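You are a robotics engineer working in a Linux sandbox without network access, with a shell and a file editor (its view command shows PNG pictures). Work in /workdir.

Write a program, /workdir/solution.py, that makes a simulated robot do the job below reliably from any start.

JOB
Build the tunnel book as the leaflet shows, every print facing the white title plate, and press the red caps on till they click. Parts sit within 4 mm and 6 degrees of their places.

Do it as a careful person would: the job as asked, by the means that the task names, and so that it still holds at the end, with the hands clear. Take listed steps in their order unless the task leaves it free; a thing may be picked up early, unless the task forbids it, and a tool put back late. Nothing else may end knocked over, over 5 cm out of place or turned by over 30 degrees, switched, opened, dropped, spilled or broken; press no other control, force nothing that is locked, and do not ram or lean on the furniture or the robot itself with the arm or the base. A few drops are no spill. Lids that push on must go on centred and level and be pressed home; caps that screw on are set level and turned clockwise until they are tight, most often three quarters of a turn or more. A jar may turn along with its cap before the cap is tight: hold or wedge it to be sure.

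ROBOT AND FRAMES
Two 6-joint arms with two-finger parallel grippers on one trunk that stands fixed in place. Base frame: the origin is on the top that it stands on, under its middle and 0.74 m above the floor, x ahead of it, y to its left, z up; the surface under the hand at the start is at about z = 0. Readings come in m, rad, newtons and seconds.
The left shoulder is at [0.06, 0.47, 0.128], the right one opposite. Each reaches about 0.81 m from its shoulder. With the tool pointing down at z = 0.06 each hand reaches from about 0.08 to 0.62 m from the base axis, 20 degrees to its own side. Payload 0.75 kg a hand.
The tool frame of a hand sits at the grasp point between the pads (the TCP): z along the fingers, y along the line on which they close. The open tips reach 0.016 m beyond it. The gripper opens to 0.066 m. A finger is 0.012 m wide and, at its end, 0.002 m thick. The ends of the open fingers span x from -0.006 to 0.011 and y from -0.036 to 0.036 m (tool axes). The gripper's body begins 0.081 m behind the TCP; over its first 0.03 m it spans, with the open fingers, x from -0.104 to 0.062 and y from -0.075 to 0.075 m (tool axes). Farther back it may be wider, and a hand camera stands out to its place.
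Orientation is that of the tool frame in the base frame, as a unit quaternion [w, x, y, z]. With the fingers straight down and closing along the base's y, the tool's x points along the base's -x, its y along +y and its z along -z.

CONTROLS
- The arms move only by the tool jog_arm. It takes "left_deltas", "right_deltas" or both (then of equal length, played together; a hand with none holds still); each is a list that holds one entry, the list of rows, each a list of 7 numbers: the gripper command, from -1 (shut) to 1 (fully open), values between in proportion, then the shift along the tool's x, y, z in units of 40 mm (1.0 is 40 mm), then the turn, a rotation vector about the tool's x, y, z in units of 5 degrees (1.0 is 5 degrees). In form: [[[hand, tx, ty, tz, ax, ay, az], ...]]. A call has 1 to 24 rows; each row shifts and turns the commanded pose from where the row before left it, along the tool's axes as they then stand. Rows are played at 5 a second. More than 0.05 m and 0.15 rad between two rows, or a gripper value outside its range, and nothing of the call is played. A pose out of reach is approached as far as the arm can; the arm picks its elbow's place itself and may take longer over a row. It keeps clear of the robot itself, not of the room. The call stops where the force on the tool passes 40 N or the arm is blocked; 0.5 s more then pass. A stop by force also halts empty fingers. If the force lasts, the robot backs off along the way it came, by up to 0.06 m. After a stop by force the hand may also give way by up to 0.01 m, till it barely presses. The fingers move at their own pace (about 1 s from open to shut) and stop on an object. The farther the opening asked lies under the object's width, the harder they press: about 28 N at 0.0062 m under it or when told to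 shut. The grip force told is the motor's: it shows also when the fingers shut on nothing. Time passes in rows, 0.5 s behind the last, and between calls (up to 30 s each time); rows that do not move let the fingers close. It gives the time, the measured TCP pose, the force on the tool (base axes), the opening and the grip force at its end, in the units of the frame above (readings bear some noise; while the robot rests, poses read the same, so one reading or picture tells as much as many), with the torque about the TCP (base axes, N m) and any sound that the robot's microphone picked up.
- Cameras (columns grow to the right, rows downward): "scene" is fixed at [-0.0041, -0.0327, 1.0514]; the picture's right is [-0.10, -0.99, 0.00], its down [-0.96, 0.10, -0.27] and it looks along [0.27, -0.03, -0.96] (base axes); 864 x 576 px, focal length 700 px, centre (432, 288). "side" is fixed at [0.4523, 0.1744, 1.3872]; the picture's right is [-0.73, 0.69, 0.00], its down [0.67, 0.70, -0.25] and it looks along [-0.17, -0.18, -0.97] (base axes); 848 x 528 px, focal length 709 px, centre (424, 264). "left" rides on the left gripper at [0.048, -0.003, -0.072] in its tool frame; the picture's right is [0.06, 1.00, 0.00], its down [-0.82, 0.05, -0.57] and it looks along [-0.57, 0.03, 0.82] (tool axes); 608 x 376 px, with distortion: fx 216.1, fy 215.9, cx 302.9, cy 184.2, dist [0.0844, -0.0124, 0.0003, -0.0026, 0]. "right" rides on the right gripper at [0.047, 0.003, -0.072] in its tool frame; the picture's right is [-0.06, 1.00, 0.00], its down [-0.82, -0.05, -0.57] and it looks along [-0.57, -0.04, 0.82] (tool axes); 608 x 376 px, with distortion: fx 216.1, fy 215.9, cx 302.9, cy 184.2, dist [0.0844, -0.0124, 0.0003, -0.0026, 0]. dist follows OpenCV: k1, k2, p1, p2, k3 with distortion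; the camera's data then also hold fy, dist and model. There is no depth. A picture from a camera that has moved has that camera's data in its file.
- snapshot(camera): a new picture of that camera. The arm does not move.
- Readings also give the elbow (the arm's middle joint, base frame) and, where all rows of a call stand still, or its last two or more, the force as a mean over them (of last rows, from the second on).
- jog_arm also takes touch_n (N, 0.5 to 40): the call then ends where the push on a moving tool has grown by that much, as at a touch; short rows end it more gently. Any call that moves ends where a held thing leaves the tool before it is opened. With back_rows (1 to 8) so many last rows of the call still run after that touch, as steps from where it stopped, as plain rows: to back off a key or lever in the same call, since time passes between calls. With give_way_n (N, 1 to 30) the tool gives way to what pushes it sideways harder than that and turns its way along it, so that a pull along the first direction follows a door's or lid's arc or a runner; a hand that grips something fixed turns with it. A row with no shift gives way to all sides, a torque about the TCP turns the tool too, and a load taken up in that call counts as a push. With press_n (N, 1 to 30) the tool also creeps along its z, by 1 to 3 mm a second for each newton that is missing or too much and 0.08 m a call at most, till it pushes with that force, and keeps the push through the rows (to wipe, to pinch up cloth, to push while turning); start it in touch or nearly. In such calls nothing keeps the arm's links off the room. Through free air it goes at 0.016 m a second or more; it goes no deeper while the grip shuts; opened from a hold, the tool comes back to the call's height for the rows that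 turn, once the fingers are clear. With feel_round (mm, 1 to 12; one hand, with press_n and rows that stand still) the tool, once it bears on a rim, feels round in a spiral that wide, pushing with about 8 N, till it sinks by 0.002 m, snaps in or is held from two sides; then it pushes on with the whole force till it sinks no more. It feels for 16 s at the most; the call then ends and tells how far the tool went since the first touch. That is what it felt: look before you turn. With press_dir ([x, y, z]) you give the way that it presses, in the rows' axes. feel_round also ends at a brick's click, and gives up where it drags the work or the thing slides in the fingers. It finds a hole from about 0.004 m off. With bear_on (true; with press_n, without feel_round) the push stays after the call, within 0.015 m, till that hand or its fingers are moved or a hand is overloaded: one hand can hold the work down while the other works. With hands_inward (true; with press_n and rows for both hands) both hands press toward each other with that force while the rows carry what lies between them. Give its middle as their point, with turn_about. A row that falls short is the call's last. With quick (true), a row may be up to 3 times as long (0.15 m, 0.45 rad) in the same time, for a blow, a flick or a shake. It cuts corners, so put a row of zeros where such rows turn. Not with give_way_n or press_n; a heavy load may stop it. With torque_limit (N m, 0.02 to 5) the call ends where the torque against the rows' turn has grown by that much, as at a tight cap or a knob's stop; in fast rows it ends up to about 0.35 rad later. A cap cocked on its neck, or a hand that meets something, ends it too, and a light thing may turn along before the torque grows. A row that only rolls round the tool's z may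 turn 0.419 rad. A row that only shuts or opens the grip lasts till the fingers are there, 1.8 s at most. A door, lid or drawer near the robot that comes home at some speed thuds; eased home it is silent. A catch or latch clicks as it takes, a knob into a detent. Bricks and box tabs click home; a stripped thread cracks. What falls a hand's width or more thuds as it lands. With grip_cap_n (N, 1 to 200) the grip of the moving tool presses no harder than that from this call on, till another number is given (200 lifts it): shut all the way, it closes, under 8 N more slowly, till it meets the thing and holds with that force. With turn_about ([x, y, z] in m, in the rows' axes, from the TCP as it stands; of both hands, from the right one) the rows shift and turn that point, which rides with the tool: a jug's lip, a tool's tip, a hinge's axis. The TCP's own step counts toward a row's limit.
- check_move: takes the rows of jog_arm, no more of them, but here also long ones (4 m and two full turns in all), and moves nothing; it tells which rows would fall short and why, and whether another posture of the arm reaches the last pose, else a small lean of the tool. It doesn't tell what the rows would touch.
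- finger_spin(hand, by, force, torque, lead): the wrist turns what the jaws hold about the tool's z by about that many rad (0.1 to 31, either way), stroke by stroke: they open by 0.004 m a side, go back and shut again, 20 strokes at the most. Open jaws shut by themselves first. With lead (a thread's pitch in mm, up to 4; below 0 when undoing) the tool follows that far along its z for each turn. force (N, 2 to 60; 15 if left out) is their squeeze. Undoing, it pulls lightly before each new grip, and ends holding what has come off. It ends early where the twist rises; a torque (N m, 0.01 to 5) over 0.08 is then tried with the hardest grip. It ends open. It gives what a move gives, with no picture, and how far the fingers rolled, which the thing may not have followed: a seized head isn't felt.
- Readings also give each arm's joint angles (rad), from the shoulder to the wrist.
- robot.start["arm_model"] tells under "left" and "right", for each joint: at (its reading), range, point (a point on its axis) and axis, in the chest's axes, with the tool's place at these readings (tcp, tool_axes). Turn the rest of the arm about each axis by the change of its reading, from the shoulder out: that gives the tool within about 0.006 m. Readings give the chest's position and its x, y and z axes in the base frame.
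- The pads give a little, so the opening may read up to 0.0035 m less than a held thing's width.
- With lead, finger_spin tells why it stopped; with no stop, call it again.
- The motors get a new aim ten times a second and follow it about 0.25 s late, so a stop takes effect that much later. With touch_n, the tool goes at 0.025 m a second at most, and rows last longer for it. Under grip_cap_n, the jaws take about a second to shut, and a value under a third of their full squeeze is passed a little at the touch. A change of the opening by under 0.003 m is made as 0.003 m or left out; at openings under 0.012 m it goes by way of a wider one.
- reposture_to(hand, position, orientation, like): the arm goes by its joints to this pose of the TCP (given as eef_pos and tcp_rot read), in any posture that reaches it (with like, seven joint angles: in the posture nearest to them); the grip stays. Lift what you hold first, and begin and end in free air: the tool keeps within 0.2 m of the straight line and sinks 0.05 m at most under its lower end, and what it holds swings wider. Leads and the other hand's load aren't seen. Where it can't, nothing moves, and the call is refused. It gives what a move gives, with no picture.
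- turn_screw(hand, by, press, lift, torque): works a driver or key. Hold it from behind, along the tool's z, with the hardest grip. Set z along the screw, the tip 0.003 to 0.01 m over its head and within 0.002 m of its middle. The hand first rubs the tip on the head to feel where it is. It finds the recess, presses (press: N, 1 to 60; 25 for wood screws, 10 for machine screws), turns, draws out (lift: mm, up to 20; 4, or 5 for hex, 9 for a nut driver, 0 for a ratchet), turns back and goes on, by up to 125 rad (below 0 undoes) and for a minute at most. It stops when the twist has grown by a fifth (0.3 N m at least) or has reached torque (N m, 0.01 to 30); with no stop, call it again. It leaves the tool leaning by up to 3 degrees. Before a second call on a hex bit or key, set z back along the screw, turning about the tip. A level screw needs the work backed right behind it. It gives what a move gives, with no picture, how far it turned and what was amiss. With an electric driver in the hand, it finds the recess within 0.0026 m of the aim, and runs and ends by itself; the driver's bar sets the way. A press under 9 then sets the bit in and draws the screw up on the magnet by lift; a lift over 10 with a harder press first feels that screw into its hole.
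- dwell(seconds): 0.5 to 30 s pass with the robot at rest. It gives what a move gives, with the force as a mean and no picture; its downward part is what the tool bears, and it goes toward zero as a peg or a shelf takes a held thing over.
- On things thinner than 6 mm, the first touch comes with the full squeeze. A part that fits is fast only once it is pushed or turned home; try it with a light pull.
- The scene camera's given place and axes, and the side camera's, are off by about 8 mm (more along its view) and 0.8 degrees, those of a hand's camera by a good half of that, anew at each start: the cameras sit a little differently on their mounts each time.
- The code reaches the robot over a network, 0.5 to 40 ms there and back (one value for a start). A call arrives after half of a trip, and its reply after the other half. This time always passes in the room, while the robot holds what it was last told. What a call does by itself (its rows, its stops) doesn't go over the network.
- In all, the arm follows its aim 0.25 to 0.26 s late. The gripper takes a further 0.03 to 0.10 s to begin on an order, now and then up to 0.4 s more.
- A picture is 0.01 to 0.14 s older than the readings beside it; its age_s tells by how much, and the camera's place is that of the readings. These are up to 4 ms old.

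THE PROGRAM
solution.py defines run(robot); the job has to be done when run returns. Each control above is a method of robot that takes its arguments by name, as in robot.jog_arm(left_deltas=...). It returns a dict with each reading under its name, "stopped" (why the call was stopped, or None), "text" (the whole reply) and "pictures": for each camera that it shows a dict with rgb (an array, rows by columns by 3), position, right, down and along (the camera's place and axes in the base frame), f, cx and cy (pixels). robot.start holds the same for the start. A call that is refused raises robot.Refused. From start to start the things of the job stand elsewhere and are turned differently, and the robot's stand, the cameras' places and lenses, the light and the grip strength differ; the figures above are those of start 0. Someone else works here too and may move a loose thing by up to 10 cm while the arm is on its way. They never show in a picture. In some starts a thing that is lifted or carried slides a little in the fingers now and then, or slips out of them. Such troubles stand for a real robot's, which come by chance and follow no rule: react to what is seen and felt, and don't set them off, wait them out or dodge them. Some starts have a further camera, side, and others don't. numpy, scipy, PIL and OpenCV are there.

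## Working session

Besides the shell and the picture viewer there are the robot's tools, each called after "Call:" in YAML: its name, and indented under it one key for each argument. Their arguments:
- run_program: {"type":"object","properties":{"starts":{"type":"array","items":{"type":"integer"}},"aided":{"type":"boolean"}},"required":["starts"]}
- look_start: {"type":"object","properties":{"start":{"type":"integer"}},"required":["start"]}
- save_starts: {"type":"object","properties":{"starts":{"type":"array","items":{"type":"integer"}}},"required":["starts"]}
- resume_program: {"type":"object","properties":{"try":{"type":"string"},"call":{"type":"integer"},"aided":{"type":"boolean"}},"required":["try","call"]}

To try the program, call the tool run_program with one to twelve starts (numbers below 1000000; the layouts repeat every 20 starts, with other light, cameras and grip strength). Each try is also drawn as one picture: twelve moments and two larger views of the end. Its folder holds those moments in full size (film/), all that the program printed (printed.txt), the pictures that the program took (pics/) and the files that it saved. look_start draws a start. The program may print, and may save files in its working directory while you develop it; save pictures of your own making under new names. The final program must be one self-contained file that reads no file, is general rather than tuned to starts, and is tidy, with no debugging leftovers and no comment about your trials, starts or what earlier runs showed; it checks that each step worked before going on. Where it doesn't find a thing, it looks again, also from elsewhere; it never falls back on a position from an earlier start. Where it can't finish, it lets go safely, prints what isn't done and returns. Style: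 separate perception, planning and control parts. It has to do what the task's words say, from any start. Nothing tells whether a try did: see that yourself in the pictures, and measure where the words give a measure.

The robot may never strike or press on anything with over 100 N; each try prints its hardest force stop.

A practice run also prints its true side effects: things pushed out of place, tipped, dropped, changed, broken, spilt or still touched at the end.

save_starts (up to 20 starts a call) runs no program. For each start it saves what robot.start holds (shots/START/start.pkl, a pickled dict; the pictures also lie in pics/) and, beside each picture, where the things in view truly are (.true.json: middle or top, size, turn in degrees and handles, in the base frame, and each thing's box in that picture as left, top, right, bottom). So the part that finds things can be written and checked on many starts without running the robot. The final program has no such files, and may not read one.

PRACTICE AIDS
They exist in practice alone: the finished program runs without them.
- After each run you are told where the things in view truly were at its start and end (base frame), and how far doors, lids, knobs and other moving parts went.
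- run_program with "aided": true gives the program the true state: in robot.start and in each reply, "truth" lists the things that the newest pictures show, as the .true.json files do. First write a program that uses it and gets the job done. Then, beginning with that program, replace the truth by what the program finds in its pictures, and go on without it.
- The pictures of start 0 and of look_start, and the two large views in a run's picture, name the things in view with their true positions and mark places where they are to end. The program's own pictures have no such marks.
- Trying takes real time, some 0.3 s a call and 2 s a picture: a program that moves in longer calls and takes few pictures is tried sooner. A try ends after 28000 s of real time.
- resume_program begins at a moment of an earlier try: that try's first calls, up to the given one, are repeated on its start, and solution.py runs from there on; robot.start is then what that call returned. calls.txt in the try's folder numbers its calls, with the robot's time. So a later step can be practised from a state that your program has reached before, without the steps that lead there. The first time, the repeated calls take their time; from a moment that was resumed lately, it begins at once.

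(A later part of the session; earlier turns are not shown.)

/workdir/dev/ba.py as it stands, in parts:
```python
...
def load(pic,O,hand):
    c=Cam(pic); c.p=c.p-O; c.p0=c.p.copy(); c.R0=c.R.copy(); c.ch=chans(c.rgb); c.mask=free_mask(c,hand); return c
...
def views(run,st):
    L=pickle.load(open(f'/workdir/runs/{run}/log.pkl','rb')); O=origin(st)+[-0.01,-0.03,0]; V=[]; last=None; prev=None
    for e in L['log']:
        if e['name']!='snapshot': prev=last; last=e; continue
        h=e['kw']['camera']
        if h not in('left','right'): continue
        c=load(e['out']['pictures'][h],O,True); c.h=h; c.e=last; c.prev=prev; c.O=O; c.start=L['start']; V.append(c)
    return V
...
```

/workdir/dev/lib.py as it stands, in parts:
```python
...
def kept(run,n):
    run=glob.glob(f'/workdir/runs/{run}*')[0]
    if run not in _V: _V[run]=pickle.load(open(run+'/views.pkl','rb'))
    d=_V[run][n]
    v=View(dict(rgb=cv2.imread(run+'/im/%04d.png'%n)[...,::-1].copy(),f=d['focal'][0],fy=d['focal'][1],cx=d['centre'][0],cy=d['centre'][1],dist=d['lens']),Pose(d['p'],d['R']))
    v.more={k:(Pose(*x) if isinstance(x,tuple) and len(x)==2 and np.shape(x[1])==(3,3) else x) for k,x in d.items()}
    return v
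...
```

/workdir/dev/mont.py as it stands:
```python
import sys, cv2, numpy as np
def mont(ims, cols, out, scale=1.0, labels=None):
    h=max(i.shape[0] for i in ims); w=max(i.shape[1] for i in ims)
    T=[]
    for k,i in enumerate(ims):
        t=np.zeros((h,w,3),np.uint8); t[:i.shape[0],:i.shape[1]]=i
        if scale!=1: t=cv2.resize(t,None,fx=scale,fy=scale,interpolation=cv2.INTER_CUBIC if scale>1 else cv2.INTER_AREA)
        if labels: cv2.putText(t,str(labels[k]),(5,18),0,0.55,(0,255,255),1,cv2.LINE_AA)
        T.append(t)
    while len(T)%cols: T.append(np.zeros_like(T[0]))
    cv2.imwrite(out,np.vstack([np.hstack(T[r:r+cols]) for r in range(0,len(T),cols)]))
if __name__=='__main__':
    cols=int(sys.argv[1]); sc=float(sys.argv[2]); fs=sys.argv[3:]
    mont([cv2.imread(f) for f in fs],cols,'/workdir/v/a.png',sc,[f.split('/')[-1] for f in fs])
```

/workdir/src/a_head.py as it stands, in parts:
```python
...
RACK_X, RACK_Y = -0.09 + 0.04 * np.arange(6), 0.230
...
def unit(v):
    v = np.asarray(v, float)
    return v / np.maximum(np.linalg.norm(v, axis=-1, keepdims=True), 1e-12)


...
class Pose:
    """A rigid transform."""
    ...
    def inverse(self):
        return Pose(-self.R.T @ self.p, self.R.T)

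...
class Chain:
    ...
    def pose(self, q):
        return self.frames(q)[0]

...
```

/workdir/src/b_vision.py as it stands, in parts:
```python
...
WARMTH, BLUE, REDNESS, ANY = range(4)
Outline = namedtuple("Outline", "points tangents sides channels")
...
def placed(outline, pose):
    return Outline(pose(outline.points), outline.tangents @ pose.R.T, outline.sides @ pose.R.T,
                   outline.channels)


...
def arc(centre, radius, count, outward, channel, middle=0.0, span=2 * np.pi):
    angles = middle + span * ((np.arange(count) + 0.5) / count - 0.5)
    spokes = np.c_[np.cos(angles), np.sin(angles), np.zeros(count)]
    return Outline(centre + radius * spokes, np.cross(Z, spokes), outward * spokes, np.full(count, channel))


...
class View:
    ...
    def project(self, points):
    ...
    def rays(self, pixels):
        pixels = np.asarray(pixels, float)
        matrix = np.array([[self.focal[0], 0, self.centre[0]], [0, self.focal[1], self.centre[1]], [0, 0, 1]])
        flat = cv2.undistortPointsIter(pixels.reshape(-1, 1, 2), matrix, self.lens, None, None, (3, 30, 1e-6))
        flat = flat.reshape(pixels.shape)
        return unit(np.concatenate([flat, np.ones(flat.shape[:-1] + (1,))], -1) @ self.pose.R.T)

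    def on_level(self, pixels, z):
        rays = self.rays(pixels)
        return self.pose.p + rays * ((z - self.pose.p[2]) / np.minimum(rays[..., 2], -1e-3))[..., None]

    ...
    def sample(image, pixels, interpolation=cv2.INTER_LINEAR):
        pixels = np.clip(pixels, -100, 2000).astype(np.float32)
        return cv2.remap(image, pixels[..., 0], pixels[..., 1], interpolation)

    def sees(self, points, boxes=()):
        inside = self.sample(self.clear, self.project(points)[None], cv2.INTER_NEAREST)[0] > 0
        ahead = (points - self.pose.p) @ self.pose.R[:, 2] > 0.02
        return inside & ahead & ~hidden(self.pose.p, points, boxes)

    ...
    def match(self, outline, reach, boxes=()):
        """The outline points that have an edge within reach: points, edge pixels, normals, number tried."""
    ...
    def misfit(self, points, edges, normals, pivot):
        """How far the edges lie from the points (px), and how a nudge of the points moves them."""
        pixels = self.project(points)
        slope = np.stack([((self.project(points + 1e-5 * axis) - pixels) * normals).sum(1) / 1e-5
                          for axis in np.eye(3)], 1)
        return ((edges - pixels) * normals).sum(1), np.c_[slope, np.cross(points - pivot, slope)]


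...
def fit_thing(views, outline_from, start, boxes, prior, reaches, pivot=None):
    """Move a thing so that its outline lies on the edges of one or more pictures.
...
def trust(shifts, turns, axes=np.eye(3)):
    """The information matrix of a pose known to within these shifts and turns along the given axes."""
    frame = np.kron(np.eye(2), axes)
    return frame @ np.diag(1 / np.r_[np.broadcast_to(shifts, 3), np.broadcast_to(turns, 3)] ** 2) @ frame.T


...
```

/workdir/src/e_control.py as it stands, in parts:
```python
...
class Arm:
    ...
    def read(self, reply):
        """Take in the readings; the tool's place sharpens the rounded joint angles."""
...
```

View /workdir/v/a.png

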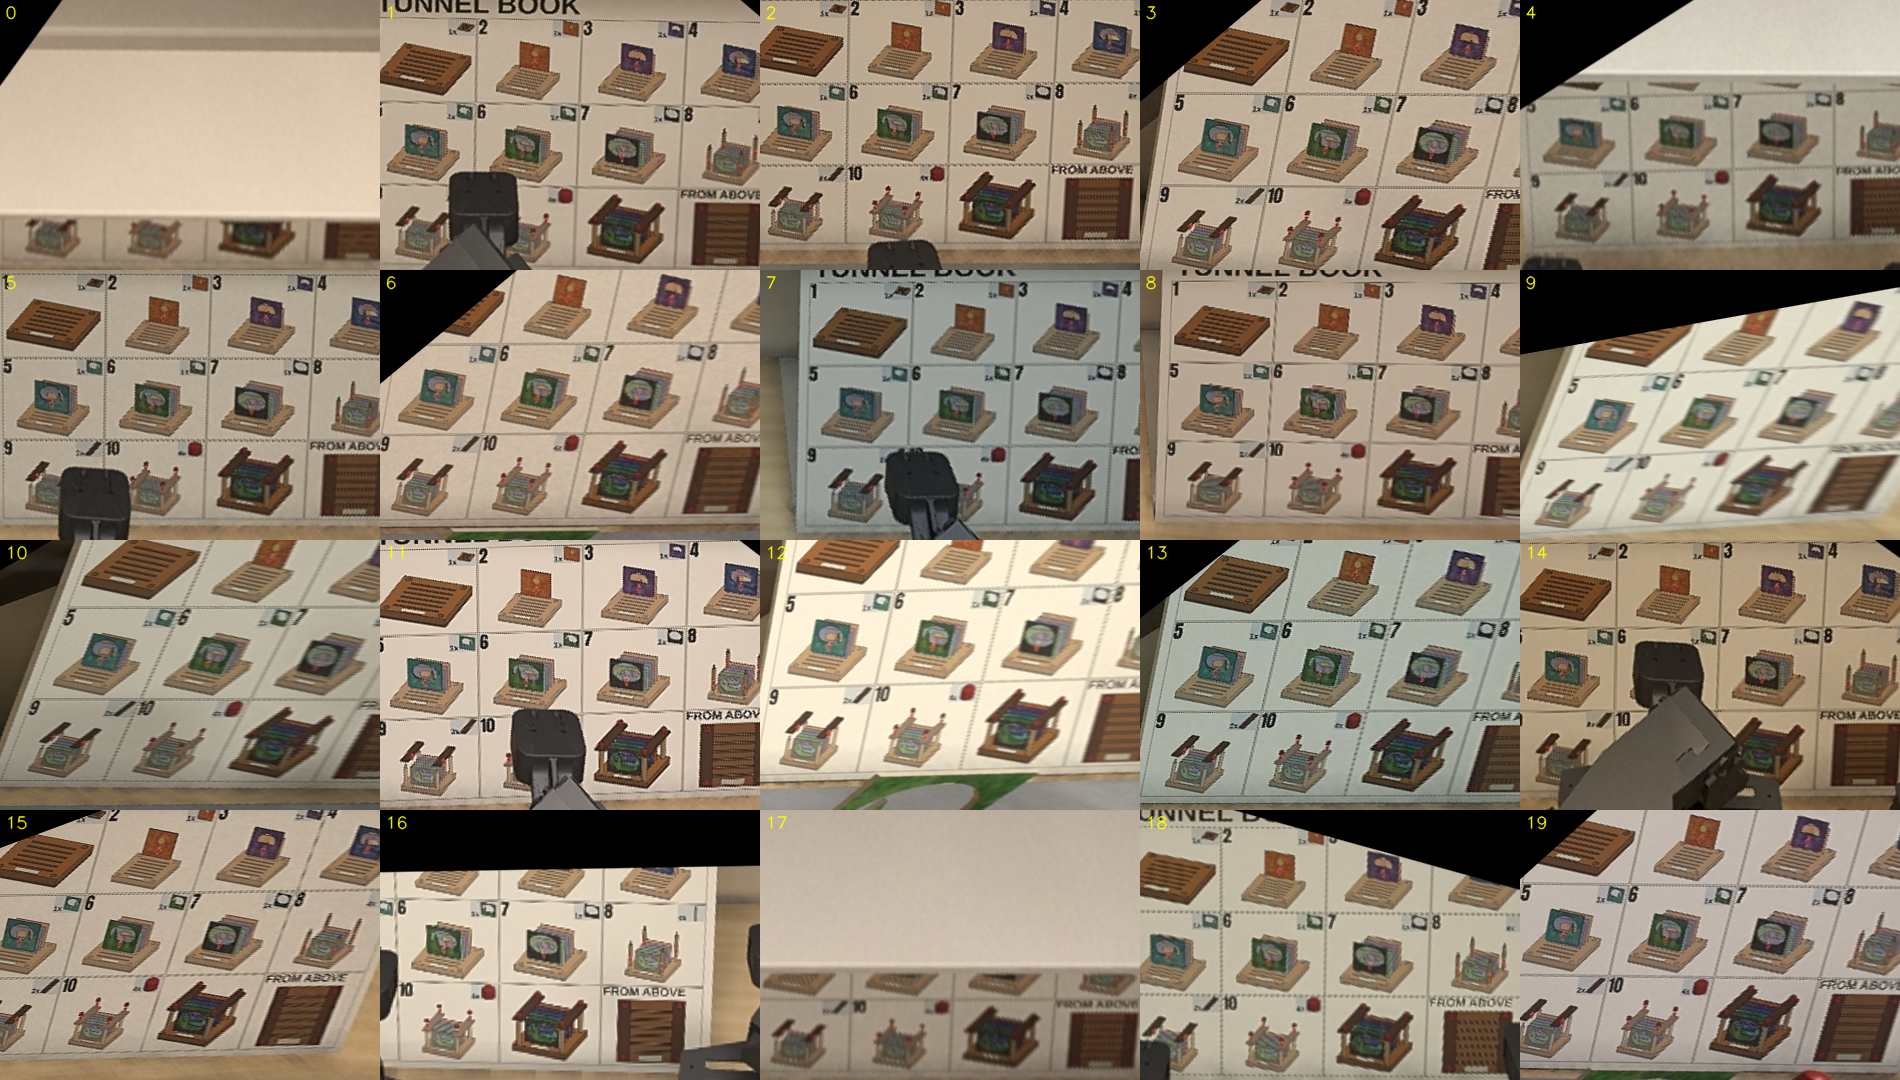

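```bash
cd /workdir; python3 - <<'E'
import pickle
d=pickle.load(open('runs/010_start1/log.pkl','rb'))
print([(i+1+d['base'],e['kw']['camera'][0]) for i,e in enumerate(d['log']) if e['name']=='snapshot'][18:])
E
grep -v settle runs/010_start1/dbg.txt | tail -22 | cut -c1-150
```

```text
[(51, 'l'), (52, 'r'), (54, 'l'), (55, 'r'), (59, 'l'), (60, 'r'), (64, 'l'), (65, 'r'), (67, 'l'), (68, 'r'), (70, 'l'), (71, 'r'), (74, 'l'), (75, 'r'), (80, 'l'), (81, 'r'), (83, 'l'), (84, 'r'), (88, 'l'), (89, 'r'), (93, 'l'), (94, 'r'), (96, 'l'), (97, 'r'), (99, 'l'), (100, 'r'), (103, 'l'), (104, 'r')]
[45 66s] goto right None [74.1  1.2 94.7 -5.8 73.6 35.3] [-1.   4.1 -2.3 -3.4  0.1  0.3]
[48 71s] goto left None [ 18.1   2.2 101.6  33.5  69.2  96.2] [-0.1  1.2  3.6 -3.4 -8.3 -3. ]
[52 73s] at card [ 70.1 229.9 117.8] open 20.00 F [2.5 0.5 6.5]
[55 74s] gripped [ 70.1 230.1 117.6] open 1.90 F [0.3 1.7 3.3]
[60 80s] carried [ 52.9   1.3 239.1] open 1.90 F [-13.8  16.3  -9.6]
[65 83s] above [ 54.5   0.  145.6] open 1.90 F [-12.9  13.   -2.8]
[66 85s] miss [-0.3 -0.5  1.9 -0.6 -0.5  1.9 -0.  -0.5  2. ]
[68 85s] in [ 54.6  -0.5 136.5] open 1.90 F [ 2.9 -2.4  5.8]
[69 86s] miss [ 1.2 -2.3  4.7  1.2 -2.3  5.3  1.3 -2.3  4.2]
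[71 86s] down [ 56.2  -1.3 123.3] open 1.90 F [ 5.3 -4.2 11.1]
[75 89s] left [ 56.7   0.4 175.1] open 13.70 F [-1.7  1.3 -8.9]
[77 93s] goto left None [ 26.3 -18.7 123.6  33.   63.7 102.4] [  0.8   0.7 -10.6  -0.    7.4   1.1]
[81 96s] at card [-50.2 230.8 115.8] open 20.00 F [2.8 0.1 7.7]
[84 97s] gripped [-49.7 230.6 115.4] open 1.90 F [0.9 0.3 6.6]
[89 102s] carried [ 33.7   0.6 235.3] open 1.90 F [-13.3  15.   -8.4]
[94 106s] above [ 33.3   0.8 144. ] open 1.90 F [ 6.1 -7.3  2.7]
[95 107s] miss [ 0.5 -0.6  0.4  0.7 -0.6  0.6  0.3 -0.6  0.3]
[97 107s] in [ 33.4   0.3 132.9] open 1.90 F [ 2.8 -0.6  5.5]
[98 108s] miss [ 1.8 -2.2  4.7  2.2 -2.2  5.3  1.3 -2.2  4.2]
[100 108s] down [ 34.4  -0.5 121.2] open 1.90 F [ 5.  -3.7 12.2]
[104 111s] left [ 32.9  -1.6 174.6] open 13.70 F [-0.1  0.2 -8.1]
[104 111s] CHECKPOINT two 104
```

```bash
cd /workdir; python3 dev/mont.py 3 1 runs/010_start1/im/00{64,65,94}.png runs/015_start17/im/004{7,9}.png runs/015_start14/im/0054.png
```

```text
(no output)
```

View /workdir/v/a.png

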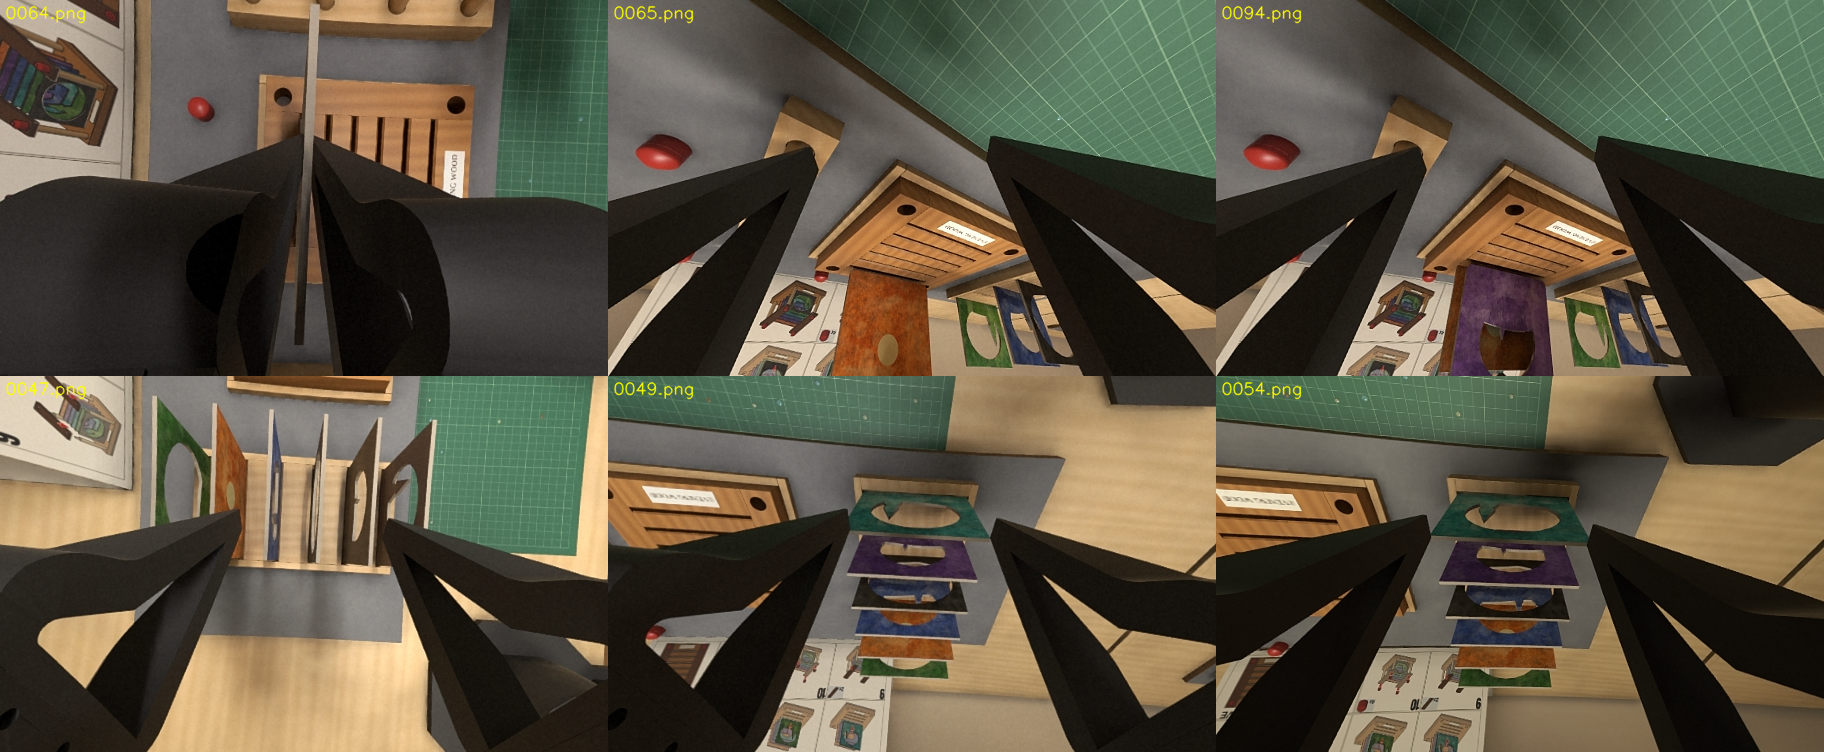

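```bash
cd /workdir; cat > /tmp/t.py <<'E'
exec(open('/workdir/dev/lib.py').read())
for d in sorted(glob.glob('runs/015_*')):
    V=pickle.load(open(d+'/views.pkl','rb')); n=sorted(V)[2]
    v=kept(d[5:],n) if d[-1]!='1' else None
    out=[]
    g=np.stack(np.meshgrid(np.linspace(-0.135,-0.11,5),np.linspace(0.1,0.36,30),[0.018]),-1).reshape(-1,3)
    g=g[v.sees(g)]; grey=np.median(v.sample(v.smooth,v.project(g)[None])[0],0)
    for x in RACK_X:
        P=np.array([(x-0.0015,RACK_Y+s*y,z) for s in(-1,1) for y in np.linspace(0.03,0.048,4) for z in np.linspace(0.103,0.114,4)])
        c=np.median(v.sample(v.smooth,v.project(P)[None])[0],0)/grey
        out.append(c)
    print(d[9:],grey.round(),*np.round(np.array(out)*100).astype(int))
v=kept('014',48)
print(v.on_level(np.array([[250.,68],[292,20],[196,40]]),0.0)*1e3+(335,20,0))
v=kept('014',100); v.pose.p+=(0.335,0.02,0)
def ony(v,px,y): r=v.rays(np.array(px,float)); return (v.pose.p+r*(y-v.pose.p[1])/r[1])*1e3
for px in ((390,150),(418,125),(452,95),(455,72),(475,62),(545,0),(590,70)): print(ony(v,px,0))
E
sed -i 's#run=glob.glob(f./workdir/runs/{run}\*.)\[0\]#run=sorted(glob.glob(f"/workdir/runs/{run}*"))[0]#' dev/lib.py; python3 /tmp/t.py
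```

```text
start0 [77. 68. 60.] [44 89 80] [73 49 88] [45 41 34] [ 63  78 127] [176 101  40] [ 67 104  51]
start12 [86. 86. 78.] [41 82 77] [66 45 81] [43 39 34] [ 57  70 116] [162  90  38] [60 89 48]
start14 [63. 60. 52.] [46 93 84] [74 48 88] [45 40 32] [ 63  77 127] [182 100  36] [ 66 100  49]
start15 [64. 60. 57.] [ 51 101  89] [77 51 90] [46 41 33] [ 63  79 128] [184 102  39] [ 68 102  52]
start17 [78. 80. 72.] [45 87 77] [69 45 79] [46 41 35] [ 61  72 118] [173  93  37] [69 95 51]
start18 [87. 82. 72.] [40 80 74] [66 43 77] [42 36 30] [ 56  66 108] [156  85  33] [58 85 44]
start2 [65. 62. 58.] [ 51 100  92] [76 51 91] [45 41 37] [ 63  79 130] [178 100  39] [ 67 103  52]
start3 [79. 78. 71.] [44 87 79] [69 46 81] [44 39 34] [ 59  71 116] [163  90  36] [64 90 48]
start7 [76. 81. 76.] [43 86 79] [68 44 80] [45 40 34] [ 59  71 117] [166  90  38] [62 91 48]
start9 [86. 91. 80.] [45 89 80] [71 47 81] [47 40 36] [ 60  71 118] [167  90  37] [66 90 51]
[[ 25.33 -42.01   0.  ]
 [ 43.86  23.42   0.  ]
 [-38.93 -43.07   0.  ]]
[71.79  0.   59.63]
[62.17  0.   81.09]
[ 53.1    0.   100.98]
[ 60.67   0.   113.95]
[ 53.41   0.   118.25]
[ 41.8    0.   140.75]
[-19.56   0.   109.95]
```

```bash
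cd /workdir; cat > /tmp/t.py <<'E'
exec(open('/workdir/dev/lib.py').read())
from scipy.optimize import least_squares
def silhouette(points, eye, count, channel):
    middle = points.mean(0)
    ahead = unit(middle - eye)
    right = unit(np.cross(ahead, np.eye(3)[np.abs(ahead).argmin()]))
    rays = points - eye
    flat = rays @ np.c_[right, np.cross(ahead, right)] / (rays @ ahead)[:, None]
    ring = cv2.convexHull(flat.astype(np.float32), returnPoints=False)[:, 0]
    ring = np.r_[ring, ring[0]]
    lengths = np.r_[0, np.cumsum(np.linalg.norm(np.diff(flat[ring], axis=0), axis=1))]
    marks = (np.arange(count) + 0.5) / count * lengths[-1]
    k = np.searchsorted(lengths, marks) - 1
    a, b = points[ring[k]], points[ring[k + 1]]
    return Outline(a + (b - a) * ((marks - lengths[k]) / np.diff(lengths)[k])[:, None], unit(b - a), middle - (a + b) / 2, np.full(count, channel))
def capP(r,wall,top,ell=True):
    prof=[(r,0),(r,wall)]+[(r*np.cos(a),wall+(top-wall)*np.sin(a)) for a in np.radians([20,40,60,80])]
    return np.concatenate([arc(Z*z,q,48,1,0).points for q,z in prof])
vs=[kept('014',n) for n in (52,56,58,61,63)]
for r in (0.0088,0.009):
  for wall,top in ((0.012,0.017),(0.013,0.017),(0.014,0.017),(0.015,0.017),(0.016,0.017),(0.017,0.0175),(0.014,0.018),(0.015,0.019),(0.016,0.019),(0.017,0.02)):
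    P=capP(r,wall,top); res=[]
    for views,c in ((vs[:1],(-0.02,-0.212,0.018)),(vs[:1],(-0.169,-0.252,0)),(vs[2:3],(-0.169,-0.252,0)),(vs[4:],(-0.169,-0.252,0))):
        f=fit_thing(views,lambda e:silhouette(P,e,60,REDNESS),Pose(c),[],trust((0.003,0.003,0.0003),0.001),(8,5,3,2,1.5))
        v=views[0]; m=v.match(placed(silhouette(P,f.pose.inverse()(v.pose.p),60,REDNESS),f.pose),3); e=v.misfit(*m[:3],f.pose.p)[0]
        res.append('%d/%d %.2f %.2f'%(f.agreeing,f.tried,e.mean(),e.std()))
    print(r,wall,top,res)
E
python3 /tmp/t.py
```

```text
0.0088 0.012 0.017 ['47/51 -0.18 0.54', '46/60 0.29 0.81', '60/60 -0.04 0.18', '60/60 -0.04 0.30']
0.0088 0.013 0.017 ['49/51 0.07 0.54', '36/60 0.48 0.75', '60/60 0.16 0.20', '56/60 0.23 0.37']
0.0088 0.014 0.017 ['41/50 0.29 0.72', '33/60 0.69 1.11', '60/60 0.40 0.24', '45/60 0.54 0.59']
0.0088 0.015 0.017 ['34/49 0.36 0.97', '26/60 0.71 1.13', '36/60 0.75 0.76', '36/60 0.87 1.22']
0.0088 0.016 0.017 ['34/47 0.19 0.77', '25/60 0.53 1.00', '33/60 1.04 1.24', '34/60 0.44 0.91']
0.0088 0.017 0.0175 ['34/45 0.12 0.66', '24/60 0.52 1.00', '33/60 0.64 1.00', '33/60 0.34 0.85']
0.0088 0.014 0.018 ['38/49 0.34 0.89', '32/60 0.42 0.84', '55/60 0.46 0.27', '40/60 0.74 0.97']
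0.0088 0.015 0.019 ['33/47 0.21 0.76', '25/60 0.61 1.04', '38/60 0.80 0.84', '35/60 0.46 0.85']
0.0088 0.016 0.019 ['34/47 0.21 0.77', '24/60 0.46 0.93', '34/60 1.01 1.22', '33/60 0.44 0.91']
0.0088 0.017 0.02 ['34/45 0.14 0.67', '24/60 0.63 1.13', '33/60 0.63 1.01', '33/60 0.30 0.73']
0.009 0.012 0.017 ['48/51 0.14 0.53', '41/60 0.41 0.64', '57/60 0.26 0.19', '56/60 0.28 0.32']
0.009 0.013 0.017 ['41/51 0.40 0.59', '32/60 0.77 1.01', '48/60 0.51 0.33', '42/60 0.60 0.58']
0.009 0.014 0.017 ['32/49 0.54 0.87', '29/60 0.64 0.94', '33/60 0.81 0.71', '33/60 0.99 1.07']
0.009 0.015 0.017 ['32/47 0.42 0.83', '24/60 0.67 1.03', '31/60 1.18 1.18', '32/60 0.60 0.89']
0.009 0.016 0.017 ['33/47 0.38 0.78', '23/60 0.47 1.15', '29/60 0.75 1.00', '31/60 0.50 0.80']
0.009 0.017 0.0175 ['31/45 0.34 0.77', '23/60 0.49 1.06', '29/60 0.66 0.96', '29/60 0.44 0.77']
0.009 0.014 0.018 ['35/49 0.44 0.79', '24/60 0.77 1.06', '32/60 0.86 0.83', '32/60 0.90 1.11']
0.009 0.015 0.019 ['33/47 0.42 0.81', '23/60 0.62 1.00', '31/60 1.02 1.12', '32/60 0.63 0.92']
0.009 0.016 0.019 ['32/46 0.40 0.79', '22/60 0.61 1.02', '29/60 0.76 0.99', '30/60 0.50 0.84']
0.009 0.017 0.02 ['31/45 0.37 0.80', '23/60 0.40 1.00', '30/60 0.65 0.94', '30/60 0.46 0.77']
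```

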